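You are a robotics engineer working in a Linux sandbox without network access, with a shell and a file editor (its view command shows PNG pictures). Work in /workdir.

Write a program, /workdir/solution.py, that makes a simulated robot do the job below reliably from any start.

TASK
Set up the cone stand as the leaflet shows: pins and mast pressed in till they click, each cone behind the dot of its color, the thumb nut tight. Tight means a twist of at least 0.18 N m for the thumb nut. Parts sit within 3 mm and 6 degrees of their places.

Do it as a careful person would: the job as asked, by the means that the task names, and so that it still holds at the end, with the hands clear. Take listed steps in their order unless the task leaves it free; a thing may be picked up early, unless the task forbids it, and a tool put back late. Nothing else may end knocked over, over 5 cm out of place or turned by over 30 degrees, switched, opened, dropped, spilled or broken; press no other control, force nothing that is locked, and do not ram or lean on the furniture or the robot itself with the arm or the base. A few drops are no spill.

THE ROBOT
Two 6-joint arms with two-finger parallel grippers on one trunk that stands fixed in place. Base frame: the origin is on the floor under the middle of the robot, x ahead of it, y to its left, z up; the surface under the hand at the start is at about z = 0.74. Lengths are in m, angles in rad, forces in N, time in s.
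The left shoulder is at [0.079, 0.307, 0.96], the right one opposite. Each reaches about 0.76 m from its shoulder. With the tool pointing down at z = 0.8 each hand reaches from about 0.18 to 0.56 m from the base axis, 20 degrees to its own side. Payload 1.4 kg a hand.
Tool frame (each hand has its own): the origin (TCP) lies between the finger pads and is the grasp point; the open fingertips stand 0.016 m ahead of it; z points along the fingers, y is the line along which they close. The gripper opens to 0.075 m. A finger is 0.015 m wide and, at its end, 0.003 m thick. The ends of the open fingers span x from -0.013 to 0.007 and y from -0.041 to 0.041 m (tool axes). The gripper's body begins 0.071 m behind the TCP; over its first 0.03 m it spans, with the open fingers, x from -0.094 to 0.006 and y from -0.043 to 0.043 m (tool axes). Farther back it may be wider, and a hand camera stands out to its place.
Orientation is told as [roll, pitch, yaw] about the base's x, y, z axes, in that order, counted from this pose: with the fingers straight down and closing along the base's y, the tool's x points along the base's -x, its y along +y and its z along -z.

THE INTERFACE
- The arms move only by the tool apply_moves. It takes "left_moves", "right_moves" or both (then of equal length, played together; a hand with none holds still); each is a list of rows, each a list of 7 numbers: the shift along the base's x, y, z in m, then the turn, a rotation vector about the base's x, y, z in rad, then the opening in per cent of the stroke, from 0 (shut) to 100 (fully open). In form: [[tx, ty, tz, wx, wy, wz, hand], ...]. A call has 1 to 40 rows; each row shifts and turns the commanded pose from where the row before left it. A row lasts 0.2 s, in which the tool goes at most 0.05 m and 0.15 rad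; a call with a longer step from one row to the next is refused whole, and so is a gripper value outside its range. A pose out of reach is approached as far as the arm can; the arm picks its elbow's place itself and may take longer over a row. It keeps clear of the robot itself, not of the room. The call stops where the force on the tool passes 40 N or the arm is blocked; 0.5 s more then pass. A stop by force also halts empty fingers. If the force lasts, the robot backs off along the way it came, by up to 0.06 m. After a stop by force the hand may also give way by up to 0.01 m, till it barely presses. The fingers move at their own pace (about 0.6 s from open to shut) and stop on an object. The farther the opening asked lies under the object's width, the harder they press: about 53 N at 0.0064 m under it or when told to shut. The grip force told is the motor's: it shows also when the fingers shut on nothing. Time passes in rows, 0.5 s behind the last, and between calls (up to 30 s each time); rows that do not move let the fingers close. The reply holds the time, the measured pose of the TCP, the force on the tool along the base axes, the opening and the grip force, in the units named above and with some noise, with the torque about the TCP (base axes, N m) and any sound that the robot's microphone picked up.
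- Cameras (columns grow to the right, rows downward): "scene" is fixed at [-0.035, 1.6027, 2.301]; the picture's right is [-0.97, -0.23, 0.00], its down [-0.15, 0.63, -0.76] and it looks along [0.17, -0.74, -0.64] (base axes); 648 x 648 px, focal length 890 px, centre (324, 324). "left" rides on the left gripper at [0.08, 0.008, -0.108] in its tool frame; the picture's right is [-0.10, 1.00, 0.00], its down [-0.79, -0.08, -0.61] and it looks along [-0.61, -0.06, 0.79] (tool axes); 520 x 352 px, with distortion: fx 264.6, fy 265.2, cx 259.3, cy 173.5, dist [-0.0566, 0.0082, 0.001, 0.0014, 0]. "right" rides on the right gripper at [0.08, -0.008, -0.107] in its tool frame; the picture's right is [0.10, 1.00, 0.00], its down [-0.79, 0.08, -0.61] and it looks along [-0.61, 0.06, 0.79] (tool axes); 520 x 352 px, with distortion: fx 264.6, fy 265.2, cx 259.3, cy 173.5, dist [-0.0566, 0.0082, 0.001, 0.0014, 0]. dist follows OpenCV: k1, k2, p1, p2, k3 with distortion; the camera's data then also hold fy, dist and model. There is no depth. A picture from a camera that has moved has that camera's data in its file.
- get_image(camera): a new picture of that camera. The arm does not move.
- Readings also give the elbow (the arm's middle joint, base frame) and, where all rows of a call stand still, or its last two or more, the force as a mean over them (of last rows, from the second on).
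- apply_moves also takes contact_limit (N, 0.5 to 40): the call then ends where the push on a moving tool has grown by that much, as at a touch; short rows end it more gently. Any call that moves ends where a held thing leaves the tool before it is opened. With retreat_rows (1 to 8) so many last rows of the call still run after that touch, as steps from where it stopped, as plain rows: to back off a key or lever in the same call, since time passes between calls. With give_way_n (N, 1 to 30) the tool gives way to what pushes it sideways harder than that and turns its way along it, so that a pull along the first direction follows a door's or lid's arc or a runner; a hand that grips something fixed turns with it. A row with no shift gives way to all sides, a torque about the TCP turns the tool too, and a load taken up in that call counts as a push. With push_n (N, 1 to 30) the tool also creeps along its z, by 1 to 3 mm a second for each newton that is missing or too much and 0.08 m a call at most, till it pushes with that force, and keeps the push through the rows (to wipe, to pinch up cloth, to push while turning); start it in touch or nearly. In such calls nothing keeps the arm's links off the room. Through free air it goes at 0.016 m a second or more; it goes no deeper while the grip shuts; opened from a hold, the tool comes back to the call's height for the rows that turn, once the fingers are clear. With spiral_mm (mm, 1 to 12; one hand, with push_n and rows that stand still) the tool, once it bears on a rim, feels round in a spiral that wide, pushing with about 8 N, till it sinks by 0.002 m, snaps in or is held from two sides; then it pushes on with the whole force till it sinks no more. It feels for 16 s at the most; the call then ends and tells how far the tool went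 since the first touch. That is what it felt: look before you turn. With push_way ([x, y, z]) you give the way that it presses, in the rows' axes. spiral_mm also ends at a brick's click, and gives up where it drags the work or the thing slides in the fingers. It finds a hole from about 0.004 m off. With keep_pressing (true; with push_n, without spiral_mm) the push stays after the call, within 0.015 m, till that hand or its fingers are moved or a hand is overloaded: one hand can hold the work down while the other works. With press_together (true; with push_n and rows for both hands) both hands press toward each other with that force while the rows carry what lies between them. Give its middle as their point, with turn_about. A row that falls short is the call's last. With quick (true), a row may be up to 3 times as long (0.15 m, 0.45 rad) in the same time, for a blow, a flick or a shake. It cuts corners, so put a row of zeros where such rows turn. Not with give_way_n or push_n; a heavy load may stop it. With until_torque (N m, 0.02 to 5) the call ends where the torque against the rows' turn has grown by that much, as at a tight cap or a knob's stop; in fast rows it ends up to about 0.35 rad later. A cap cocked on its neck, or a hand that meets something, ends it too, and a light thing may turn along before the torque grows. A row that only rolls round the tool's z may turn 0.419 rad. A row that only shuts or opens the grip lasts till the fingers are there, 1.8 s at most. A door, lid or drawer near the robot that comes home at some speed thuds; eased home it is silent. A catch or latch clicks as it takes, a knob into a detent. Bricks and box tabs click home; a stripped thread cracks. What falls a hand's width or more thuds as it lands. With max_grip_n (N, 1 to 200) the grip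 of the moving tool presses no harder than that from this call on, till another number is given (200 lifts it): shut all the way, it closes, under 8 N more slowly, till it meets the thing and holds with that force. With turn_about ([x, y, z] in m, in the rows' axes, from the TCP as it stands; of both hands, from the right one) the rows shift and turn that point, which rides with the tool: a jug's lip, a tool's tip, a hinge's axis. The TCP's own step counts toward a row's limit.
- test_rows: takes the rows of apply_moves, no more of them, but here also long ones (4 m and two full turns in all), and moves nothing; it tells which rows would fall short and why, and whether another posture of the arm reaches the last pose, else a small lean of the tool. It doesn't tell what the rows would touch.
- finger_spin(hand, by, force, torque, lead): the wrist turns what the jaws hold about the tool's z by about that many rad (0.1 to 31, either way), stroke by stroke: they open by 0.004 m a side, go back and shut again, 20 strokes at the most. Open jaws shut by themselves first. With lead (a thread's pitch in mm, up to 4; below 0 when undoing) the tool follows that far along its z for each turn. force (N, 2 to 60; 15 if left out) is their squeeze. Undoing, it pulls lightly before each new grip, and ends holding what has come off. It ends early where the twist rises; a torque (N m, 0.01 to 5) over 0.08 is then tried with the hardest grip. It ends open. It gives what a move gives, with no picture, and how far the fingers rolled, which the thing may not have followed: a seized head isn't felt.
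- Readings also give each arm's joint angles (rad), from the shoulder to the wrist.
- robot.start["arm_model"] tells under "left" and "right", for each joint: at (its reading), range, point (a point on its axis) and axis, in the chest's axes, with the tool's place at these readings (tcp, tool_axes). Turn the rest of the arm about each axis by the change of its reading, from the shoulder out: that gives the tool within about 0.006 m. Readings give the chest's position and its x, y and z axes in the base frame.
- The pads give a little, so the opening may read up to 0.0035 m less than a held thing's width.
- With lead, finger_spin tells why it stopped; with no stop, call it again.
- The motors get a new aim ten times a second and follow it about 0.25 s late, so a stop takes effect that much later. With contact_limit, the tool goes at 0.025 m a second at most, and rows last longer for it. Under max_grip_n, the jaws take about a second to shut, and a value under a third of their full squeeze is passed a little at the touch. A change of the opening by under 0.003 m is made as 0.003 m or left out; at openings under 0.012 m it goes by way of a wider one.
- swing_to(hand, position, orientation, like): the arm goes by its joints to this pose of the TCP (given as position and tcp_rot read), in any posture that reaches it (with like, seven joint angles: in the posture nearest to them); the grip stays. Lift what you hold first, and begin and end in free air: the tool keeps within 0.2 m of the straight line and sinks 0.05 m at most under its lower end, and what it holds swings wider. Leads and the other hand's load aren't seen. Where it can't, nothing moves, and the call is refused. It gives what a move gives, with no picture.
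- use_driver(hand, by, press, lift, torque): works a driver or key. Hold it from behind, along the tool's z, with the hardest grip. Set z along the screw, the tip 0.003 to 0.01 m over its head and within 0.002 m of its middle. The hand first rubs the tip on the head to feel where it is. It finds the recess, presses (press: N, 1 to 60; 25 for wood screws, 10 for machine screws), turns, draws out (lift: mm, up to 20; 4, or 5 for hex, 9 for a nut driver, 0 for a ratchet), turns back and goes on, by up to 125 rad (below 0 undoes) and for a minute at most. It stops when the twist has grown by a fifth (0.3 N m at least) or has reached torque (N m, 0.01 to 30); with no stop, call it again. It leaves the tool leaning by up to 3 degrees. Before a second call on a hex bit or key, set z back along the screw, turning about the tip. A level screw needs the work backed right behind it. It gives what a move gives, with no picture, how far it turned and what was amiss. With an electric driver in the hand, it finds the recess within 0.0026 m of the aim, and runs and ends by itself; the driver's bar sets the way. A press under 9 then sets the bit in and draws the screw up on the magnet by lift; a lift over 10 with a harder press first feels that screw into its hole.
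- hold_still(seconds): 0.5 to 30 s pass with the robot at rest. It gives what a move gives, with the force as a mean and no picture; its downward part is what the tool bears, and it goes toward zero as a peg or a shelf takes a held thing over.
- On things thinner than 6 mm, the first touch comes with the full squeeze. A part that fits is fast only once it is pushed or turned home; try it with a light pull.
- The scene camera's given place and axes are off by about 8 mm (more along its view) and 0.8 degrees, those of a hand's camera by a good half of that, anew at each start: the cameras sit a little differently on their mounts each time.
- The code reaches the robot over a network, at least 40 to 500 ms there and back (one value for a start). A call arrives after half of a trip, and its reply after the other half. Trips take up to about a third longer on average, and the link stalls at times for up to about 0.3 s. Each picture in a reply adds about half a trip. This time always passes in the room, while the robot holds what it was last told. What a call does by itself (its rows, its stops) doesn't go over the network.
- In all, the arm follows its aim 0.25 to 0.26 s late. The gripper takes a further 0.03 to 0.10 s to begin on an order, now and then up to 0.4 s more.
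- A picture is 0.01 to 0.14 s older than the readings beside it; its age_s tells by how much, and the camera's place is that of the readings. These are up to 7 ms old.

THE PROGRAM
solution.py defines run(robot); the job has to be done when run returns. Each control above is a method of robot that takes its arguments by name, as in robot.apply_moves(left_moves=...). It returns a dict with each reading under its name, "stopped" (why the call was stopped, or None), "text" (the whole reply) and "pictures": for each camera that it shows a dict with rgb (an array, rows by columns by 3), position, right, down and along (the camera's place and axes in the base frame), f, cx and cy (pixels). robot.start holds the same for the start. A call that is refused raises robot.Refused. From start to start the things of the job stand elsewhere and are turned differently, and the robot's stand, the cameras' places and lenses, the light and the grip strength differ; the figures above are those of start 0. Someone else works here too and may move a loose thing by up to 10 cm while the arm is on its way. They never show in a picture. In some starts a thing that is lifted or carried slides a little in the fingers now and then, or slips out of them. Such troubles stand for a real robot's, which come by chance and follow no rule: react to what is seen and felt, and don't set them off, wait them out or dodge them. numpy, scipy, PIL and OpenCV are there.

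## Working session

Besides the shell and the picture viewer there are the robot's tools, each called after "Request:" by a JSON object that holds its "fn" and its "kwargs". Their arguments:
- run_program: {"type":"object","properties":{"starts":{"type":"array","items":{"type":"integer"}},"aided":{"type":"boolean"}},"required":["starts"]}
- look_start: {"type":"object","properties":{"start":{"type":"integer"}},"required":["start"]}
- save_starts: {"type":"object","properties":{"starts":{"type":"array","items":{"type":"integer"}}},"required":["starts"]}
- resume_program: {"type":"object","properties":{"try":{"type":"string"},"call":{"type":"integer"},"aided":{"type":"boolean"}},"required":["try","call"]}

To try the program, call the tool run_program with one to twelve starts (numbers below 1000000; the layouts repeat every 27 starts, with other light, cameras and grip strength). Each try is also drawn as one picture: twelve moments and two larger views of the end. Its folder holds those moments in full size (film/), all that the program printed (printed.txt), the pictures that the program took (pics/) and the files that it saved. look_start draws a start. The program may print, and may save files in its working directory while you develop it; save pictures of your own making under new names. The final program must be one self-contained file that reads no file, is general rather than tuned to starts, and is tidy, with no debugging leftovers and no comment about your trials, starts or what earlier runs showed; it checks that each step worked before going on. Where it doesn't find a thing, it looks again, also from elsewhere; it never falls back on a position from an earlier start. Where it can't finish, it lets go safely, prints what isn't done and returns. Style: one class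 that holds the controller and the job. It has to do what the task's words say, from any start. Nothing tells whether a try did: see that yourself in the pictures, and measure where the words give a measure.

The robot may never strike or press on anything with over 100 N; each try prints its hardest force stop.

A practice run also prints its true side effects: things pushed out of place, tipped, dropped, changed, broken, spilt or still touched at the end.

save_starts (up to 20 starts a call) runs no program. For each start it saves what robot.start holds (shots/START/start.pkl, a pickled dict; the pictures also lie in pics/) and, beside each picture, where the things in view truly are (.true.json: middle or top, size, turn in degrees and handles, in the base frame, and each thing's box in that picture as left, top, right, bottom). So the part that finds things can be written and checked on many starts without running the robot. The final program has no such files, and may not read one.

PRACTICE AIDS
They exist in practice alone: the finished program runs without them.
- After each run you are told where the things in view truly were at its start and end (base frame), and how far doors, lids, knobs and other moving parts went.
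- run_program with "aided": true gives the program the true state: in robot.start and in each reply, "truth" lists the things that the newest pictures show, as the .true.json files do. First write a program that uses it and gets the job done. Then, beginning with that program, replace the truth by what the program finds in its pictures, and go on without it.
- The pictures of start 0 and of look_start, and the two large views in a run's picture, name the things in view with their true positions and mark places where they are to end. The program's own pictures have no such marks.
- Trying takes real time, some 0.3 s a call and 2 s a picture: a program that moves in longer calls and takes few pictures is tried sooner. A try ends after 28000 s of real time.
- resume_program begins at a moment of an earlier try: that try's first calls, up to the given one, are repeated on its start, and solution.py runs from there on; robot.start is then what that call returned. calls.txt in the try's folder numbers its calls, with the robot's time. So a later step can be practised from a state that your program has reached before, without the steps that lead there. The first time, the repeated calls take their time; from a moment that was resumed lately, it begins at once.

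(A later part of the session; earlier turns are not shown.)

```bash
cd /workdir; cat src/d_ctl.py
```

```text
# ------------------------------------------------------------------------------- controller

TRUNK = [block(shift(0.08), 0.083, 0.46, 0.0, 0.78, 0.856), block(shift(-0.04), 0, 0, 0.07, 0.85, 1.6),
         *[block(shift(0.06, y), 0, 0, 0.06, 0.85, 1.0) for y in (-0.3, 0.3)]]
CHEST = np.array(list(itertools.product(np.linspace(0, 0.165, 12), np.linspace(-0.46, 0.46, 47), (0.78, 0.858))))
ROW_SHIFT, ROW_TURN = 0.038, 0.115
SIGHT = np.array([-math.sin(19 * DEG), 0, math.cos(19 * DEG)])   # past the fingers, tool axes
# Views from above as the left hand takes them: x, y, yaw and lean (degrees).
BASE_VIEWS = [(0.34, 0.1, -20, 12), (0.37, 0.1, -20, 24), (0.28, 0.1, -20, 2), (0.35, 0.0, -20, 16),
              (0.27, 0.0, -10, 8), (0.3, 0.2, -45, 10), (0.38, 0.02, -15, 32)]
HIGH_VIEWS = [(0.37, 0.12, -15, 20), (0.30, 0.05, -80, 6), (0.30, 0.25, -70, 6), (0.30, 0.44, -65, 6),
              (0.40, 0.30, 0, 24), (0.36, 0.47, 15, 16), (0.30, 0.36, 75, 6), (0.30, 0.17, 60, 6)]
MORE_VIEWS = [(0.28, 0.30, 0, 2), (0.29, 0.10, -30, 3), (0.28, 0.52, 60, 8), (0.42, 0.2, 50, 20),
              (0.42, 0.42, -45, 20), (0.33, 0.0, -10, 14)]
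GIVE = 0.35 * MM        # how far the readings sink for each newton that the hand presses with
ORDER = ('pin', 'holder', 'cone', 'mast', 'bar', 'nut')
PITCH, STIFF, TIGHT = 1 * MM, 0.12, 0.26    # of the nut's thread; twists where it bears and where it is tight
NUT_CLEAR = 3.5 * MM    # the hand follows the nut no farther down than this above its seat
PULSE = np.array([0.35, 0.7, 1, 1, 1, 0.5, 0])       # shares of a push, one a row
ATTEMPTS = 8
OUT_OF_REACH = 'out of reach'
ROOMY, BARELY = 0.15, 0.01    # eases that are asked for as a rule, and as a last resort
TOOL_DOUBT = spread(*[1.2 * MM] * 3, *[0.004] * 3)   # what the calibration leaves open


class ConeStand:
    """Controls both arms and puts the stand together.  A step that fails raises RuntimeError."""

    def __init__(self, robot):
        self.robot = robot
        self.state = np.zeros(39)     # the errors of both arms, then the base's x, y and yaw
        self.doubt = block_diag(arm_doubt(-1), arm_doubt(1), np.eye(3))
        self.hands = [Record(name=name, side=side, span=slice(18 * k, 18 * k + 18), order=100.0,
                             load=None, mount=None, sample=None, cream=None, lag=JOINT_LAG, sag=np.zeros(6), adrift=False)
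                      for k, (name, side) in enumerate((('left', -1), ('right', 1)))]
        self.take_readings(robot.start)
        for hand in self.hands:
            hand.aim = hand.read
            hand.mount = inverse(hand.read) @ self.given_camera(robot.start['pictures'][hand.name])
        self.colours = None           # of the base's dots from left to right, once it is found
        self.base, self.rack = Part('base'), Part('rack')
        self.socket = Part('socket', parent=self.base, seat=pose(SOCKET * (1, 1, 0) + UP * BASE_TOP))
        self.mast = Part('mast', parent=self.rack, seat=RACK_SEATS['mast'][0])
        self.block, self.bar, self.nut = Part('block', parent=self.rack, seat=self.mast.seat), Part('bar'), Part('nut')
        self.parts = [self.base, self.socket, self.rack, self.block,
                      *[Part('pin', parent=self.rack, seat=seat) for seat in RACK_SEATS['pin']],
                      self.mast, *[Part('cone', colour) for colour in COLOURS], self.bar,
                      *[Part('holder') for _ in range(4)], self.nut]
        self.ceiling = TABLE + 0.2    # all that is not yet surveyed is taken to be lower than this
        self.bare = self.tray = self.field = None    # maps of the ground; the field is where a steel rod would stand out
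        self.levels = np.full(CELLS.shape[:2], (TABLE + TRAY) / 2)
        self.clutter, self.rims = [], []
        self.places = []
        self.least = ROOMY            # the least ease that a plan has to have
        self.failures = []            # hands and poses of grasps that have failed
        self.depth = 0.395            # how far ahead the base may stand
        self.clicked, self.stops, self.pulls = False, 0, 0

    def note(self, *words):
        pass

    # ---- readings and commands

    def take_readings(self, reply):
        for hand in self.hands:
            rotation = Rotation.from_euler('xyz', reply[hand.name + '_tcp_rot']).as_matrix()
            hand.read = pose(reply[hand.name + '_position'], rotation @ FINGERS_DOWN)
            hand.q = np.delete(reply[hand.name + '_joint angles'], 2)
            hand.opening = reply[hand.name + '_opening']
            hand.force = np.array(reply[hand.name + '_ft_force'])
            hand.torque = np.array(reply[hand.name + '_ft_torque'])

    @staticmethod
    def given_camera(picture):
        axes = np.c_[picture['right'], picture['down'], picture['along']]
        return pose(picture['position'], Rotation.from_matrix(axes).as_matrix())

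    def other(self, hand):
        return self.hands[hand is self.hands[0]]

    def tool(self, hand, q=None):
        """The tool's true pose, now or at given joint readings."""
        return true_tool(hand.side, self.state[hand.span], hand.q if q is None else q)

    def joints(self, hand, tool):
        return read_joints(hand.side, self.state[hand.span], tool)

    def joints_for(self, hand, tool):
        q = self.joints(hand, tool)
        if joint_room(q) < -0.035:
            raise RuntimeError(f'a pose is out of the {hand.name} arm\'s reach')
        return q

    def send(self, hand, path, quick=False):
        """Commands a row for each set of joint angles, or more where the step would be too long.

        Returns why the arm was stopped, or None.
        """
        aims = [hand.aim]
        for q in path:
            step = gap(aims[-1], forward(hand.side, np.clip(q, JOINT_LOW + 0.003, JOINT_HIGH - 0.003))[0])
            count = int(max(norm(step[:3]) / 0.049, norm(step[3:]) / 0.148) / (3 if quick else 1)) + 1
            aims += [aims[-1] @ nudge(step * (k + 1) / count) for k in range(count)]
        rows = [[*(place_of(b) - place_of(a)).tolist(), *turn_of(b @ inverse(a)).tolist(), float(hand.order)]
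                for a, b in zip(aims, aims[1:])]
        for first in range(0, len(rows), 40):
            stop = self.apply(hand, rows[first:first + 40], aims[first:first + 41], quick=quick)
            if stop:
                return stop
        return None

    def apply(self, hand, rows, aims, **options):
        return self.digest(self.robot.apply_moves(**{hand.name + '_moves': rows}, **options), hand, aims)

    def digest(self, reply, hand, aims):
        """Takes in the reply to a move along some aims, and returns why it was stopped or None.

        A row that falls short leaves the aim part of the way along it.  A stop resets both arms' aims.
        """
        self.take_readings(reply)
        self.listen(reply)
        hand.aim, short = aims[-1], OUT_OF_REACH in reply['text']
        if short:
            told = re.search(r'row (\d+): .*?short by ([\d.]+) m and ([\d.]+) rad', reply['text'])
            hand.aim, hand.adrift = hand.read, True
            if told and int(told[1]) < len(aims):
                start, end = aims[int(told[1]) - 1:int(told[1]) + 1]
                step = gap(start, end)
                missing = (3 * float(told[2]) + float(told[3])) / (3 * norm(step[:3]) + norm(step[3:]) + 1e-6)
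                hand.aim = start @ nudge(step * max(0.0, 1 - missing))
        stops = max([self.stops, *map(int, re.findall(r'stops so far: (\d+)', reply['text']))])
        for each in self.hands if reply['stopped'] or stops > self.stops else ():
            each.aim, each.adrift = each.read, True
        self.stops = stops
        return reply['stopped'] or (OUT_OF_REACH if short else None)

    def listen(self, reply):
        """Keeps track of whether a part has clicked in, and not popped out again."""
        for row in reply['text'].split('\n'):
            for sound in re.findall('snap|click|pop', row) if row.startswith('heard') else ():
                self.clicked = sound != 'pop'

    def stay(self, hand, rows=1, **options):
        self.apply(hand, [[0.0] * 6 + [float(hand.order)]] * rows, [hand.aim], **options)

    def open_to(self, hand, width):
        """Opens the fingers; from a hold, the arm first ceases to strain against it."""
        if hand.order == 0:
            self.send(hand, [hand.q + hand.sag])
        hand.order = 100 * min(1.0, width / STROKE)
        self.stay(hand)

    def shut(self, hand, force):
        hand.order = 0.0
        self.stay(hand, 3, max_grip_n=force)

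    def aimed_joints(self, hand):
        q = backward(hand.side, hand.aim)
        return hand.q if q is None else q

    def leg(self, hand, start, end, pace=1.0):
        """Joint angles, one set a row, along a straight line in joint space."""
        frames = [forward(hand.side, q)[0] for q in np.linspace(start, end, 9)]
        steps = np.array([gap(a, b) for a, b in zip(frames, frames[1:])])
        rows = 8 * max(norm(steps[:, :3]).max() / ROW_SHIFT, norm(steps[:, 3:]).max() / ROW_TURN)
        return list(np.linspace(start, end, int(rows / pace) + 2)[1:])

    def straight(self, hand, start, end, step):
        """Joint angles, one set a row, along a straight line of the tool."""
        move, twist = place_of(end) - place_of(start), turn_of(end @ inverse(start))
        count = int(max(norm(move) / step, norm(twist) / (3 * step))) + 1
        return [self.joints_for(hand, pose(place_of(start) + share * move, turn(share * twist) @ start[:3, :3]))
                for share in np.linspace(0, 1, count + 1)[1:]]

    def droop(self, hand, q):
        """How far the joints hang behind their command, by the arm's own sag and by its load."""
        if hand.load is None:
            return hand.sag
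        return hand.sag + lead_for(hand.side, q, place_of(forward(hand.side, q)[0]), UP * GRIPS[hand.load.kind].weight)

    def follow(self, hand, path, pushes=None, quick=False):
        """Takes the joints along a path, with the command ahead of them by their lag and their droop.

        Both are learnt in free air.  In touch with something, pushes gives each row's further lead,
        and what may have stopped the arm is returned.
        """
        lead, aims = np.clip(self.aimed_joints(hand) - hand.q - self.droop(hand, hand.q), -hand.lag, hand.lag), []
        for before, q in zip([hand.q] + path, path):
            lead = np.clip(lead + 8 * (q - before), -hand.lag, hand.lag)
            aims.append(q + lead + self.droop(hand, q))
        distance = norm(path[-1] - hand.q)
        stop = self.send(hand, aims if pushes is None else np.add(aims, pushes), quick)
        if pushes is not None and stop == OUT_OF_REACH:
            self.send(hand, aims[-1:])
        self.check_hold(hand)
        if pushes is None:
            if stop:
                raise RuntimeError(f'the {hand.name} arm was stopped ({stop})')
            miss = np.clip(path[-1] - hand.q, -0.03, 0.03) * (abs(lead) == hand.lag)
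            hand.sag = np.clip(hand.sag + (0.7 if distance > 0.4 else 0.5) * miss, -0.05, 0.05)
            hand.lag = np.clip(hand.lag + 0.1 * miss * np.sign(lead), 0.5 * JOINT_LAG, 1.6 * JOINT_LAG)
        return stop

    def slide(self, hand, goal, step=0.012):
        """Moves the tool straight to a pose in free air."""
        self.follow(hand, self.straight(hand, self.tool(hand), goal, step))

    def stroke(self, hand, goal):
        """Lifts the tool and lowers it to a pose, every joint from the same side each time."""
        q, top = self.joints_for(hand, goal), shift(z=0.007) @ goal
        way = self.joints_for(hand, top) - q
        way = np.where(abs(way) > 0.004, np.sign(way), 1) * np.maximum(abs(way), 0.008)
        rise = shift(z=max(0.0, top[2, 3] - self.tool(hand)[2, 3])) @ self.tool(hand)
        self.follow(hand, self.straight(hand, self.tool(hand), rise, 0.006) + self.straight(hand, rise, top, 0.012)[:-1]
                    + [q + share * way for share in (1, 1, 0.6, 0.25, 0)])

    def bear(self, hand, goal, point, forces, wiggle=0.0, quick=False):
        """Moves toward a pose while a point in the tool's frame pushes with one force a row."""
        path = self.straight(hand, self.tool(hand), goal, 0.006)
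        path += path[-1:] * (len(forces) - len(path))
        forces = [forces[0]] * (len(path) - len(forces)) + list(forces)
        return self.follow(hand, path, [lead_for(hand.side, path[-1], carry(goal, point), force)
                                        + wiggle * hand.lag * (1, 1, -1, 1, 1, 1) * (-1) ** k * (k < len(path) - 1)
                                        for k, force in enumerate(forces)], quick)

    # ---- paths

    def part_blocks(self, without=()):
        """All parts that are known and not held."""
        return [piece for part in self.parts if part.frame is not None and part.hand is None
                and part not in without for piece in blocks_of(part)]

    def blocks(self, without=()):
        return TRUNK + self.clutter + self.part_blocks(without)

    def gauge(self, hand, others=None):
        """A function that tells the room round an arm at given joint angles.

        It counts the table, all known things, and the other arm now or at other joint angles.
        """
        other = self.other(hand)
        others = [other.q] if others is None else others
        blocks = np.array(self.blocks() + [floor(self.ceiling)])
        body = np.vstack([self.balls(other, q) for q in others])
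        limbs = np.vstack([limb_balls(other.side, q) for q in others])

        def room(q):
            balls = self.balls(hand, q)
            return min(clearance(balls, blocks), apart(balls, body), apart(limb_balls(hand.side, q), limbs))

        return room

    def balls(self, hand, q, opening=None, load=True):
        """Balls that fill the hand, its load and the forearm; the fingers come first."""
        errors = self.state[hand.span]
        flange, places, _ = forward(hand.side, q + joint_errors(errors, q))
        own = hand_balls(hand.opening if opening is None else opening)
        if load and hand.load is not None:
            own = np.vstack([own, balls_at(hand.load.grip, BALLS[hand.load.kind])])
        arm = np.c_[np.linspace(places[2], places[3], 5), np.full(5, 0.045)]
        return np.vstack([balls_at(flange @ nudge(errors[9:15]), own), arm]) + (*errors[15:], 0)

    def route(self, hand, start, goal):
        """Joint-space corners of a path that keeps clear of all known things, or None."""
        room_at = self.gauge(hand)
        ends = [(self.balls(hand, q), room_at(q)) for q in (start, goal)]

        def travelled(a, b):
            return norm(a[:, :3] - b[:, :3]).max()

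        def clear(a, b):
            count = int(travelled(self.balls(hand, a), self.balls(hand, b)) / 0.015) + 2
            for share in sorted(np.linspace(0, 1, count), key=lambda s: abs(s - 0.5)):
                balls = self.balls(hand, a + share * (b - a))
                need = min(0.025, *[room - 0.002 + 0.1 * travelled(balls, end) for end, room in ends])
                if room_at(a + share * (b - a)) < need:
                    return False
            return True

        def ways_out(q):
            tool = self.tool(hand, q)
            outward = unit((place_of(tool) - shoulder(hand.side)) * (1, 1, 0))
            corners = [self.joints(hand, pose(place_of(tool) + up * UP - back * outward,
                                              turn(lean * np.cross(outward, UP)) @ tool[:3, :3]))
                       for up in (0.04, 0.09, 0.15, 0.22) for back in (-0.06, 0.0, 0.05, 0.12)
                       for lean in (0.0, 0.4)]
            return [q] + [c for c in corners if joint_room(c) > 0.03 and clear(q, c)]

        if clear(start, goal):
            return [goal]
        pairs = [(a, b) for ups in [ways_out(goal)] for a in ways_out(start) for b in ups]
        for a, b in sorted(pairs, key=lambda p: norm(p[0] - start) + norm(p[1] - p[0]) + norm(goal - p[1])):
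            if clear(a, b):
                return [q for q in (a, b) if q is not start and q is not goal] + [goal]
        return None

    def travel(self, hand, goal):
        """Takes the tool to a pose through free air, by way of its rest if there is no shorter path."""
        end, rest = self.joints_for(hand, goal), self.joints_for(hand, rest_pose(hand.side))
        corners, path = self.route(hand, hand.q, end), []
        if corners is None:
            legs = self.route(hand, hand.q, rest), self.route(hand, rest, end)
            if None in legs:
                raise RuntimeError(f'no clear path for the {hand.name} arm')
            corners = legs[0] + legs[1]
        for a, b in zip([hand.q] + corners, corners):
            path += self.leg(hand, a, b, 0.85 if hand.load else 1.0) + [b]
        self.follow(hand, path)
        if hand.adrift:
            self.anchor(hand, end)

    def anchor(self, hand, q):
        """After a stop the commanded pose is only roughly known.  In free air, this sets it anew."""
        aim = forward(hand.side, q + self.droop(hand, q) - hand.sag)[0]
        angles = Rotation.from_matrix(aim[:3, :3] @ FINGERS_DOWN).as_euler('xyz')
        try:
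            reply = self.robot.swing_to(hand=hand.name, position=place_of(aim).tolist(), orientation=angles.tolist(),
                                        like=np.insert(q, 2, 0).tolist())
        except self.robot.Refused:
            return
        hand.sag, hand.adrift = np.zeros(6), False
        self.digest(reply, hand, [aim])

    def park(self, hand):
        """Takes a hand out of the way, and opens it if it is empty."""
        if norm(place_of(self.tool(hand) - rest_pose(hand.side))) > 0.04:
            self.travel(hand, rest_pose(hand.side))
        if hand.load is None and hand.order < 100:
            self.open_to(hand, STROKE)

    # ---- cameras and calibration

    def look(self, hand):
        """A picture of a hand's camera, with the chest and the grippers marked as hiding what is behind them."""
        reply = self.robot.get_image(camera=hand.name)
        self.listen(reply)
        shot = make_shot(reply['pictures'][hand.name], self.tool(hand) @ hand.mount)
        other = self.other(hand)
        shot.hand, shot.q, shot.opening, shot.other = hand, hand.q, hand.opening, (other, other.q, other.opening)
        self.mark_gripper(shot)
        return shot

    def mark_gripper(self, shot):
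        shot.camera = self.tool(shot.hand, shot.q) @ shot.hand.mount
        shot.hidden[:] = 0
        chest = carry(inverse(shot.camera), CHEST)
        ahead = abs(chest[:, :2]).max(1) < 1.6 * chest[:, 2]
        if ahead.any():
            cover(shot.hidden, shot, CHEST[ahead])
        for hand, q, opening in ((shot.hand, shot.q, shot.opening), shot.other):
            for piece in gripper_pieces(opening):
                corners = carry(self.tool(hand, q), piece)
                if hand is shot.hand or carry(inverse(shot.camera), corners)[:, 2].min() > 0.03:
                    cover(shot.hidden, shot, corners)

    def tie_camera(self, shot):
        """Finds the open fingers in a picture and so the camera's place on the hand."""
        hand, outline = shot.hand, finger_outline(shot.hand.side)
        view = shot, np.zeros_like(shot.hidden)
        start = best_shift([view], [self.tool(hand, shot.q)], outline, grid(MM, 0.015, 0.015, 0.015))
        fit = fit_outline(view, outline, start, spread(*[0.005] * 3, *[0.006] * 3))
        if fit.share > 0.7:
            hand.mount, hand.sample = inverse(fit.frame) @ shot.camera, shot
            self.mark_gripper(shot)

    def put(self, part, frame):
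        """Notes where a part is, and with it all that sits in it."""
        part.frame = frame
        if frame is not None:
            part.last = place_of(frame)
        for child in self.parts:
            if child.parent is part:
                self.put(child, None if frame is None else frame @ child.seat)

    def lodge(self, part, place, height):
        """Notes that a part rests at a place, so far above its seat."""
        part.parent, part.seat = place.parent, place.seat @ shift(z=height)
        self.put(part, place_frame(place) @ shift(z=height))

    def forget(self, part):
        """Notes that a part, or the rack that holds it, is not where it was."""
        if part.parent is self.rack:
            part = self.rack
        self.put(part, part.frame)
        self.put(part, None)
        part.parent = part.place = None
        part.done = False

    def masked(self, shot, subject=None):
        """The shot's mask with the known parts added that may hide the subject (None: any)."""
        hidden, eye = shot.hidden.copy(), place_of(shot.camera)
        loose = subject is not None and not subject.hand and subject.parent in (None, self.rack)
        for part in self.parts:
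            if part.frame is None or part is subject or part in (self.base, self.socket) and not loose:
                continue
            frame = self.tool(part.hand) @ part.grip if part.hand else part.frame
            corners = carry(frame, HULLS[part.kind])
            if subject is not None and not part.hand and part.parent is not subject and (
                    corners[:, 2].max() < subject.frame[2, 3] + 0.008 or part is subject.parent
                    or norm(frame[:2, 3] - eye[:2]) > norm(subject.middle[:2] - eye[:2]) - 0.01):
                continue
            if carry(inverse(shot.camera), corners)[:, 2].min() > 0.01:
                cover(hidden, shot, corners, 3)
        return hidden

    def see_base(self, shot):
        """The base's pose as this picture shows it, or None.  It also improves the calibration."""
        view, fit = (shot, self.masked(shot)), None
        if self.colours:
            start = best_shift([view], [self.base.frame], base_outline, grid(MM, 0.008, 0.008, 0))
            fit = fit_outline(view, base_outline, start, spread(0.004, 0.004, 0.002, 0.006, 0.006, 0.02))
        if fit is None or fit.share < 0.75 or fit.hits < 60:
            fits = {colours: fit_outline(view, base_outline, start, spread(*[0.008] * 3, *[0.03] * 3))
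                    for colours, start in find_base(shot, self.colours).items()}
            colours = max(fits, key=lambda key: fits[key].hits, default=None)
            fit = fits.pop(colours, None)
            if fit is None or fit.share < 0.65 or fit.hits < 60 or any(rival.hits > 0.85 * fit.hits for rival in fits.values()):
                return None
            if self.colours is None:
                self.colours, self.state[-3:] = colours, (*fit.frame[:2, 3], heading(fit.frame))
        seen = inverse(shot.camera) @ fit.frame
        self.learn(shot, seen, fit.doubt)
        self.mark_gripper(shot)
        pixels = project(shot, carry(shot.camera @ seen, PLAIN))
        plain = in_view(shot, pixels, view[1])
        if plain.sum() > 8:
            cream = np.median(sample(shot.smooth, pixels)[plain], 0)
            shot.hand.cream = cream if shot.hand.cream is None else 0.8 * shot.hand.cream + 0.2 * cream
        return shot.camera @ seen

    def learn(self, shot, seen, noise):
        """Kalman update of the arm's errors and the base's place from one sight of the base."""
        hand = shot.hand

        def miss(state):
            camera = true_tool(hand.side, state[hand.span], shot.q) @ hand.mount
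            return gap(seen, inverse(camera) @ on_table(*state[-3:]))

        lever = transport(inverse(hand.mount @ seen))
        noise = 3 * noise + lever @ spread(*[0.7 * MM] * 3, *[0.003] * 3) @ lever.T
        for drift in (0.1 * MM, 0.05):
            doubt = self.doubt + spread(*[0] * 36, drift, drift, 5 * drift)
            state = self.state
            for _ in range(3):
                off = miss(state)
                slopes = np.array([miss(state + 1e-5 * axis) - off for axis in np.eye(39)]).T / 1e-5
                surprise = off + slopes @ (self.state - state)
                weight = np.linalg.inv(slopes @ doubt @ slopes.T + noise)
                gain = doubt @ slopes.T @ weight
                state = self.state - gain @ surprise
            if surprise @ weight @ surprise < 25:
                self.state, self.doubt = state, doubt - gain @ slopes @ doubt
                break
        self.put(self.base, on_table(*self.state[-3:]))

    def view_poses(self, hand, target, distances, leans, turns, others=None):
        """Clear and reachable tool poses whose camera sees the target past the fingers."""
        room_at, away = self.gauge(hand, others), target - shoulder(hand.side)
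        for distance, lean, angle in itertools.product(distances, leans, turns):
            tool = hand_pose(target, math.atan2(away[1], away[0]) + angle * DEG, lean * DEG)
            tool = tool @ pose(-place_of(hand.mount) - distance * SIGHT)
            q = self.joints(hand, tool)
            if joint_room(q) > 0.06 and room_at(q) > 0.025:
                yield tool

    def foresee(self, hand, tool, others):
        """A shot from a pose, only to tell what the fingers and the other hand at given joint angles would hide."""
        shot, other = copy.copy(hand.sample), self.other(hand)
        shot.hand, shot.q, shot.opening, shot.other = hand, self.joints(hand, tool), STROKE, (other, others, other.opening)
        shot.hidden = shot.hidden.copy()
        self.mark_gripper(shot)
        return shot

    def high_view(self, hand, x, y, yaw, lean):
        """A picture from above everything; y and yaw are given as for the left hand."""
        self.travel(hand, hand_pose((x, -hand.side * y, 1.0), -hand.side * yaw * DEG, lean * DEG))
        return self.look(hand)

    def seek_base(self, hand):
        """Looks for the base from above; at first this also ties the camera to the open fingers."""
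        self.park(self.other(hand))
        for view in BASE_VIEWS + HIGH_VIEWS + MORE_VIEWS:
            shot = self.high_view(hand, *view)
            if hand.sample is None:
                self.tie_camera(shot)
            if hand.sample and self.see_base(shot) is not None:
                return
        raise RuntimeError(f'the {hand.name} camera does not find the base')

    def calibrate(self, hand, distances, count):
        """Looks at the base from several sides, and returns the shots."""
        views = [(tool, self.joints(hand, tool)) for tool in self.view_poses(
            hand, carry(self.base.frame, (-0.01, 0, BASE_TOP)), distances, (-5, 8, 20, 32), range(-60, 61, 20))]
        shots, used = [], []
        while views and len(shots) < count and len(used) < 2 * count:
            used.append(hand.q)
            self.travel(hand, max(views, key=lambda view: norm(np.array(used) - view[1]).min())[0])
            shot = self.look(hand)
            if self.see_base(shot) is not None:
                shots.append(shot)
        return shots
```

```bash
cd /workdir; cat src/e_see.py
```

```text
    # ---- finding the parts

    def survey(self):
        """Calibrates both arms, maps the ground and finds all parts."""
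        for hand in self.hands:
            self.slide(hand, shift(z=1.01 - self.tool(hand)[2, 3]) @ self.tool(hand), 0.03)
        shots = []
        for hand in self.hands:
            self.seek_base(hand)
            shots += self.calibrate(hand, (0.36, 0.42, 0.48), 3)
            for view in HIGH_VIEWS:
                shots.append(self.high_view(hand, *view))
                self.see_base(shots[-1])
        self.study(shots)
        self.find_lost()
        self.places, self.ceiling = self.all_places(), TRAY
        for hand in self.hands[::-1]:
            self.park(self.other(hand))
            self.calibrate(hand, (0.2, 0.25), 3)

    def study(self, shots):
        for shot in shots:
            self.mark_gripper(shot)
        for part in self.lost():
            self.identify(part, shots)
        views = [(shot, self.masked(shot)) for shot in shots]
        trays, self.bare, self.tray = ground_map(ground_colours(views), self.base.frame)
        self.levels = np.where(self.tray, TRAY, TABLE)
        self.rims = [floor(TABLE - 0.01)] + [rim for tray in trays for rim in rim_blocks(tray)]
        self.clutter = clutter_blocks(self.bare | self.tray, self.base.frame[0, 3] + 0.12)
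        known = np.uint8(self.bare | self.tray | (norm(CELLS - self.base.frame[:2, 3]) < 0.16))
        self.field = cv2.erode(cv2.morphologyEx(known, cv2.MORPH_CLOSE, square(7)), square(5)) * (
            1 - cv2.dilate(tint_map(views, self.levels + 6 * MM, 'steel'), square(3)))

    def ground(self, points):
        """The height of what is under some points: the base, a tray or the table."""
        local = (points[..., :2] - self.base.frame[:2, 3]) @ self.base.frame[:2, :2]
        return np.where((abs(local) < BASE_HALF).all(-1), TABLE + BASE_TOP, on_map(self.levels, points))

    def lost(self):
        return [part for part in self.parts if part.frame is None and part.parent is None]

    def find_lost(self):
        """Looks from above for the parts whose places are not known, nearest views first."""
        if not self.lost():
            return
        near, shots = self.lost()[0].last, []

        def distance(hand, view):
            x, y, yaw, lean = view
            ahead = 0.35 * math.tan((lean + 19) * DEG) - 0.1
            return math.hypot(x + ahead * math.cos(yaw * DEG) - near[0],
                              y + ahead * math.sin(yaw * DEG) + hand.side * near[1])

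        for hand, view in sorted(itertools.product(self.hands, HIGH_VIEWS + MORE_VIEWS),
                                 key=lambda pair: distance(*pair))[:16]:
            self.park(self.other(hand))
            shots.append(self.high_view(hand, *view))
            if len(shots) % 2 == 0:
                for part in self.lost():
                    last = part.last
                    self.identify(part, shots[-6:])
                    dropped = part.frame is not None and part.moves and (part.fallen or part is self.bar and not part.parent)
                    if dropped and not self.inspect(part):
                        self.field[norm(CELLS - part.middle[:2]) < 0.04] = 0
                        part.frame, part.last = None, last
                if not self.lost():
                    return
        raise RuntimeError(f'the {self.lost()[0].kind} is not found')

    def identify(self, part, shots):
        """Searches some shots for a lost part: on the whole table and, once it was handled, in the seats for it."""
        views, places, best, last = [(shot, self.masked(shot)) for shot in shots], [], (0.5, None, None), part.last
        if part.moves:
            places = [place for place in self.free_places(part.kind) if place.colour == part.colour] + self.rack_places(part)
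        for place in places + [new_place(part.kind, None, frame) for frame in self.likely_frames(part, views)]:
            sure = best[0] > 0.75 and not lies(best[2])
            if not sure and (place.parent is None or place.parent.frame is not None):
                part.parent, part.frame = place.parent, place_frame(place)
                fit = self.fit_resting(part, shots, 0.012 if place.parent is None else 0.002)
                if fit is not None and (share := fit.share - 0.15 * (place.parent is not None)) > best[0]:
                    best = share, place, fit.frame
        part.parent, part.frame, part.last = None, None, last
        _, place, frame = best
        if place is not None and place.parent is None:
            self.put(part, frame)
        elif place is not None:
            self.lodge(part, place, place.free)
            part.place = None if place.parent is self.rack else place

    def likely_frames(self, part, views):
        """Where the views suggest that a part stands or, once it was handled, has fallen over."""
        searches = []
        if part.kind in SECTIONS:
            searches.append((SECTIONS[part.kind], 1, [np.eye(4)] + [ON_EDGE] * (part is self.bar and part.moves > 0)))
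        if part.kind in FALLEN and self.places and (part.colour or len(views) > 4):
            searches.append((FALLEN_SECTIONS[part.kind], 1 if part.colour else self.field,
                             [spin(yaw) @ FALLEN[part.kind] for yaw in (0, math.pi)]))
        return [frame @ posture for (tint, *section), allowed, postures in searches
                for frame in likely_places(views, self.ground(CELLS), allowed, part.colour or tint, section)
                for posture in postures]

    def close_shots(self, part):
        """Pictures from three sides, each with as much of a part in view as can be."""
        options, shots = [], []
        for hand in self.hands:
            other = self.other(hand)
            rest = self.joints_for(other, rest_pose(other.side))
            for tool in self.view_poses(hand, part.middle, (0.2, 0.26, 0.33), (-5, 8, 20, 32, 44), range(-75, 76, 25), [rest]):
                shot = self.foresee(hand, tool, rest)
                options.append(Record(hand=hand, tool=tool, way=unit(place_of(shot.camera) - part.middle),
                                      worth=sight_of(shot, self.masked(shot, part), OUTLINES[part.kind], part.frame)))
        for option in sorted(options, key=lambda option: -option.worth):
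            hand = option.hand
            if len(shots) < 3 and hand.load is None and all(
                    norm(unit(place_of(shot.camera) - part.middle) - option.way) > 0.45 for shot in shots):
                self.park(self.other(hand))
                if self.route(hand, hand.q, self.joints(hand, option.tool)) is not None:
                    self.travel(hand, option.tool)
                    shots.append(self.look(hand))
        return shots

    def inspect(self, part):
        """Finds out from close by just how a dropped part lies, and tells whether it is there."""
        shots = self.close_shots(part)
        if not shots:
            return True
        fit = self.fit_dropped(part, shots)
        self.put(part, fit.frame)
        return np.mean(fit.shares) > 0.45

    def fit_dropped(self, part, shots):
        """Fits a part that may rest on something and lie either way round; the bar may lie flat or on either edge."""
        views, outline = [(shot, self.masked(shot, part)) for shot in shots], OUTLINES[part.kind]
        bar, flip, pivot = part is self.bar, part.rolled(math.pi), pose(part.middle)
        across = unit(np.cross(part.frame[:3, 1 if bar else 2], UP))
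        slants = [pivot @ pose(rotation=turn(angle * DEG * across)) @ inverse(pivot)
                  for angle in (range(-4, 5, 2) if bar else range(-24, 25, 3))]
        lyings = [part.roll + DEG * np.add(edge, (-24, -12, 0, 12, 24)) for edge in (0, 90, -90)] if bar else [[0], [math.pi]]
        fits = []
        for angles in lyings:
            frames = [slant @ part.frame @ part.rolled(angle) for slant in slants for angle in angles]
            start = best_shift(views, frames, outline, grid(2.5 * MM, 0.01, 0.01, 0.015))
            lever = transport(inverse(start) @ pivot)
            fits.append(self.fit_against_stand(part, start, lever @ spread(*[0.004] * 3, *[0.06] * 3) @ lever.T, shots, outline))
        fit = max(fits, key=lambda fit: sum(sight.hits - 0.6 * sight.count for sight in fit.sights) if bar else np.mean(fit.shares))
        self.note('  inspect', part.kind, [(np.round(fit.shares, 2).tolist(), round(sum(sight.hits - 0.6 * sight.count for sight in fit.sights))) for fit in fits])
        if part.kind in RACK_SEATS and evidence(fit.sights, flip, np.eye(4)) > evidence(fit.sights, np.eye(4), flip):
            fit.frame = fit.frame @ flip
        return fit

    def rack_places(self, part):
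        """The rack's empty seats for a part."""
        taken = [place_of(other.seat) for other in self.parts if other.kind == part.kind and other.parent is self.rack]
        return [new_place(part.kind, self.rack, seat, SUNK[part.kind, 'rack'], 0, 8, 1, 1.0)
                for seat in RACK_SEATS.get(part.kind, ())
                if self.rack.frame is not None and all(norm(place_of(seat) - other) > 0.02 for other in taken)]

    def fit_resting(self, part, shots, reach):
        """Fits a part that is not held in its three best shots; None if none shows enough of it."""
        outline = outline_of(part)
        views = [(shot, self.masked(shot, part)) for shot in shots]
        sights = [sight_of(*view, outline, part.frame) for view in views]
        views = [views[k] for k in np.argsort(sights)[-3:] if sights[k] > max(12, 0.3 * max(sights))]
        if not views:
            return None
        tilt = 0.15 if part.parent is None and part.kind in ('holder', 'bar', 'nut') else 0.015
        starts = [part.frame @ part.rolled(roll) for roll in ((0, -0.4, 0.4) if part is self.bar and not part.parent else (0,))]
        offsets = grid(max(0.7 * MM, reach / 10), reach, reach, 0)
        doubt = spread(*np.minimum((0.005, 0.005, 0.003), 0.7 * reach), tilt, tilt, 0.06 if part.parent is None else 0.002)
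        if lies(part.frame):    # one end may rest on something, which only several shots can tell
            lever = transport(inverse(part.frame) @ pose(part.middle))
            doubt = lever @ (doubt + spread(0, 0, 0.005, 0.1, 0.1, 0) * (len(views) > 1)) @ lever.T
        return max((fuse([match(view, outline, start, offsets, doubt) for view in views]) for start in starts),
                   key=lambda fit: fit.share)

    def relocate(self, part, shot, reach):
        """Refits a part near where it was, and tells whether it is there; None if it is hidden.

        A slim part shows its distance badly, so what it stands in is fitted first.
        """
        if part.parent is self.rack and part.kind in RACK_SEATS:
            stand = self.block if part is self.mast else self.rack
            fit = self.fit_resting(stand, [shot], reach)
            self.note(fit.share if fit else 0)
            if fit is not None and fit.share > 0.5:
                self.put(self.rack, fit.frame @ inverse(stand.frame) @ self.rack.frame)
                reach = 0.0015
        fit = self.fit_resting(part, [shot], reach)
        if fit is None:
            return None
        if fit.share > 0.45 and not part.place:
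            self.put(part, fit.frame)
        return bool(fit.share > 0.45)

    def check_surroundings(self, shot):
        """Raises if a loose part that should show in a shot has been moved."""
        moved = []
        for part in self.parts:
            if part.kind not in SECTIONS or part.frame is None or part.parent or part.hand:
                continue
            if not 0.03 < carry(inverse(shot.camera), place_of(part.frame))[2] < 0.35:
                continue
            _, pixels, normals, _ = trace(shot, part.frame, outline_of(part))
            pixels = pixels - 5 * normals
            seen = in_view(shot, pixels, self.masked(shot, part))
            if seen.sum() > 25 and seen.mean() > 0.4:
                tinted = sample(tint_mask(shot, part.colour or SECTIONS[part.kind][0]), pixels)[seen].mean()
                if tinted < 0.35 and self.relocate(part, shot, 0.012) is False:
                    moved.append(part)
        for part in moved:
            self.forget(part)
        if moved:
            raise RuntimeError(f'the {moved[0].kind} has been moved')

    # ---- measuring a held part

    def landmarks(self, shot, subject, lever):
        """Sights of the base and of the other parts fixed to it; lever(frame) gives their levers."""
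        sights = [sighting(shot, self.masked(shot), base_outline, self.base.frame, lever(self.base.frame))]
        done = [part for part in self.parts if part.done]
        for part in [self.socket] + done:
            covered = any(other.kind == 'cone' and norm(other.frame[:2, 3] - part.frame[:2, 3]) < 0.01 for other in done)
            if part.kind in ('socket', 'pin', 'mast', 'bar') and part is not subject and not covered:
                sights.append(sighting(shot, self.masked(shot, part), outline_of(part), part.frame, lever(part.frame)))
        return [sight for sight in sights if sight_of(shot, sight.hidden, sight.outline, sight.frame) > 1]

    def fit_against_stand(self, part, frame, doubt, shots, outline):
        """Fits a part along with the stand in some shots, whose cameras are each a little off.

        The unknowns are six-vectors: the part's move, then each shot's tool's error.  A held part
        shares the error of the last shot, which is its own hand's.
        """
        count, tools = len(shots), [self.tool(shot.hand, shot.q) for shot in shots]

        def lever(index, at, by):
            return np.kron(np.eye(count + 1)[index], transport(inverse(at) @ by))

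        own = lever(0, frame, frame)
        whole = own + lever(count, frame, tools[-1]) if part.hand else own
        sights, marks = [], []
        for k, (shot, tool) in enumerate(zip(shots, tools), 1):
            hidden = shot.hidden if shot.hand is part.hand else self.masked(shot, part)
            sights.append(sighting(shot, hidden, outline, frame, whole - lever(k, frame, tool)))
            marks += self.landmarks(shot, part, lambda at: -lever(k, at, tool))
        step, after = adjust(sights + marks, block_diag(doubt, *[TOOL_DOUBT] * count))
        return Record(frame=frame @ nudge(whole @ step), step=step[:6], doubt=after[:6, :6], sights=sights, marks=marks,
                      shares=[sight.share for sight in sights if sight.count > 12] or [0.0])

    def fit_held(self, part, shots, outline):
        """Fits a held part where it was held, and also seeks it as having slid or turned in the fingers."""
        tool, lever, slim = self.tool(part.hand), transport(inverse(part.hold)), part.kind in RACK_SEATS
        roll, pitch = (0.01, 0.03) if slim else (0.04, 0.05)
        loose = lever @ spread(0.002, 0.001, 0.003, roll, pitch, roll) @ lever.T
        start = tool @ part.hold
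        fit = self.fit_against_stand(part, start, loose if part.doubt is None else part.doubt + 0.1 * loose, shots, outline)
        if slim or min(fit.shares) < 0.8:
            holds = [part.hold] + [hold for hold in part.holds if norm(gap(hold, part.hold)[3:]) > 6 * DEG]
            frames = [tool @ about_y(angle * DEG) @ hold for hold in holds for angle in range(-24, 25, 2)]
            axis = fit.frame[:3, 2]
            offsets = np.array([aside * np.cross(tool[:3, 1], axis) + along * axis for aside in range(-6, 7)
                                for along in np.arange(-45 if slim else -18, 18.1, 1.5)]) * MM
            views = [(shot, shot.hidden if shot.hand is part.hand else self.masked(shot, part)) for shot in shots]
            slid = best_shift(views, frames, outline, offsets)
            wide = self.fit_against_stand(part, slid, loose, shots, outline)
            self.note('   wide', np.round(fit.shares, 2).tolist(), np.round(wide.shares, 2).tolist(), gap(fit.frame, wide.frame) * ((1000,) * 3 + (57,) * 3))
            margin = 0.04 if slim and gap(fit.frame, wide.frame)[2] < -8 * MM else 0.1
            if np.mean(wide.shares) > np.mean(fit.shares) + margin:
                fit, start = wide, slid
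        if max(fit.shares) > 0.6:
            part.hold = inverse(tool) @ start @ nudge(fit.step)
            part.doubt = 2 * fit.doubt if len(shots) > 1 else part.doubt
        return fit

    def measure(self, part, place=None, lookouts=(), most=1):
        """Measures a held part against its place, with its own camera and from the nearest lookouts."""
        hand, witness, shots, sunk = part.hand, self.other(part.hand), [], -1
        for lookout in sorted(lookouts, key=lambda tool: norm(gap(self.tool(witness), tool)))[:most]:
            if norm(gap(self.tool(witness), lookout)[:3]) > 0.02:
                self.travel(witness, lookout)
            shots.append(self.look(witness))
        self.check_hold(hand)
        shots.append(self.look(hand))
        if place is not None and place.parent is not None:
            for shot in shots:
                self.see_base(shot)
            for shot in shots:
                self.mark_gripper(shot)
            if part.kind in RACK_SEATS:
                sunk = place.entry - self.height(part, place)
        part.frame = self.tool(hand) @ part.grip
        fit = self.fit_held(part, shots, outline_of(part, sunk))
        count, hits = sum(mark.count for mark in fit.marks), sum(mark.hits for mark in fit.marks)
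        self.note('measure', part.kind, np.round(fit.shares, 2).tolist(), f'marks {hits}/{count}', 'grip', gap(part.frame, fit.frame) * ((1000,) * 3 + (57,) * 3))
        if place is not None and place.parent is not None and count > 60 and hits < 0.4 * count:
            raise RuntimeError('the stand does not show where it was')
        if max(fit.shares) < 0.4:
            raise RuntimeError(f'the {part.kind} does not show in the fingers')
        part.frame, part.grip = fit.frame, inverse(self.tool(hand)) @ fit.frame

    def lookouts(self, part, place, seated):
        """Poses for the other hand from which its camera sees a held part, its place and the base; and their worth."""
        if not place.lookouts:
            return [], math.inf
        hand, witness = part.hand, self.other(part.hand)
        meeting = carry(place_frame(place), UP * place.entry)
        target = meeting - UP * min(0.08, 0.45 * max(0.0, meeting[2] - TABLE - 0.09))
        hover = self.joints_for(hand, shift(z=place.entry + 3 * MM) @ seated)
        arm = [hover] + [q for tool in (shift(z=place.entry + 0.035) @ seated, seated, seated @ shift(z=-0.05))
                         if (q := self.joints(hand, tool)) is not None]
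        blocks = self.part_blocks([self.base, self.socket, place.parent, self.mast])
        balls, options = self.balls(hand, hover, load=part is self.bar), []
        for tool in self.view_poses(witness, target, (0.19, 0.23, 0.27, 0.32, 0.38), (5, 17, 28, 38, 46),
                                    range(-90, 91, 10), arm):
            eye = place_of(tool @ witness.mount)
            ray = np.c_[np.linspace(target, eye, 36)[2:29], np.zeros(27)]
            if min(clearance(ray, blocks), apart(ray, balls)) > 0.004:
                way, shot = unit(eye - meeting), self.foresee(witness, tool, hover)
                base, held = (in_view(shot, trace(shot, *subject)[1]) for subject in (
                    (self.base.frame, base_outline), (self.tool(hand, hover) @ part.grip, OUTLINES[part.kind])))
                shown = 0.2 * (base.mean() + held.mean()) + 0.4 * min(1.0, held.sum() / 25)
                options.append(Record(tool=tool, way=way, cost=norm(eye - meeting) + 0.3 * way[2] - shown))
        own = [carry(self.tool(hand, hover), place_of(hand.mount)) - meeting] * (place.lookouts == 1)

        def worth(chosen):
            ways = [math.atan2(way[1], way[0]) for way in own + [option.way for option in chosen]]
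            crossing = abs(math.sin(ways[0] - ways[1])) if len(ways) == 2 else 0.0
            return min(0.8, crossing) - sum(option.cost for option in chosen)

        while True:
            best = max(itertools.combinations(options, min(place.lookouts, len(options))), key=worth)
            barred = [option.way for option in best
                      if self.route(witness, witness.q, self.joints(witness, option.tool)) is None]
            if not barred:
                return [option.tool for option in best], worth(best)
            options = [option for option in options if norm(option.way - barred[0]) > 0.1]
```

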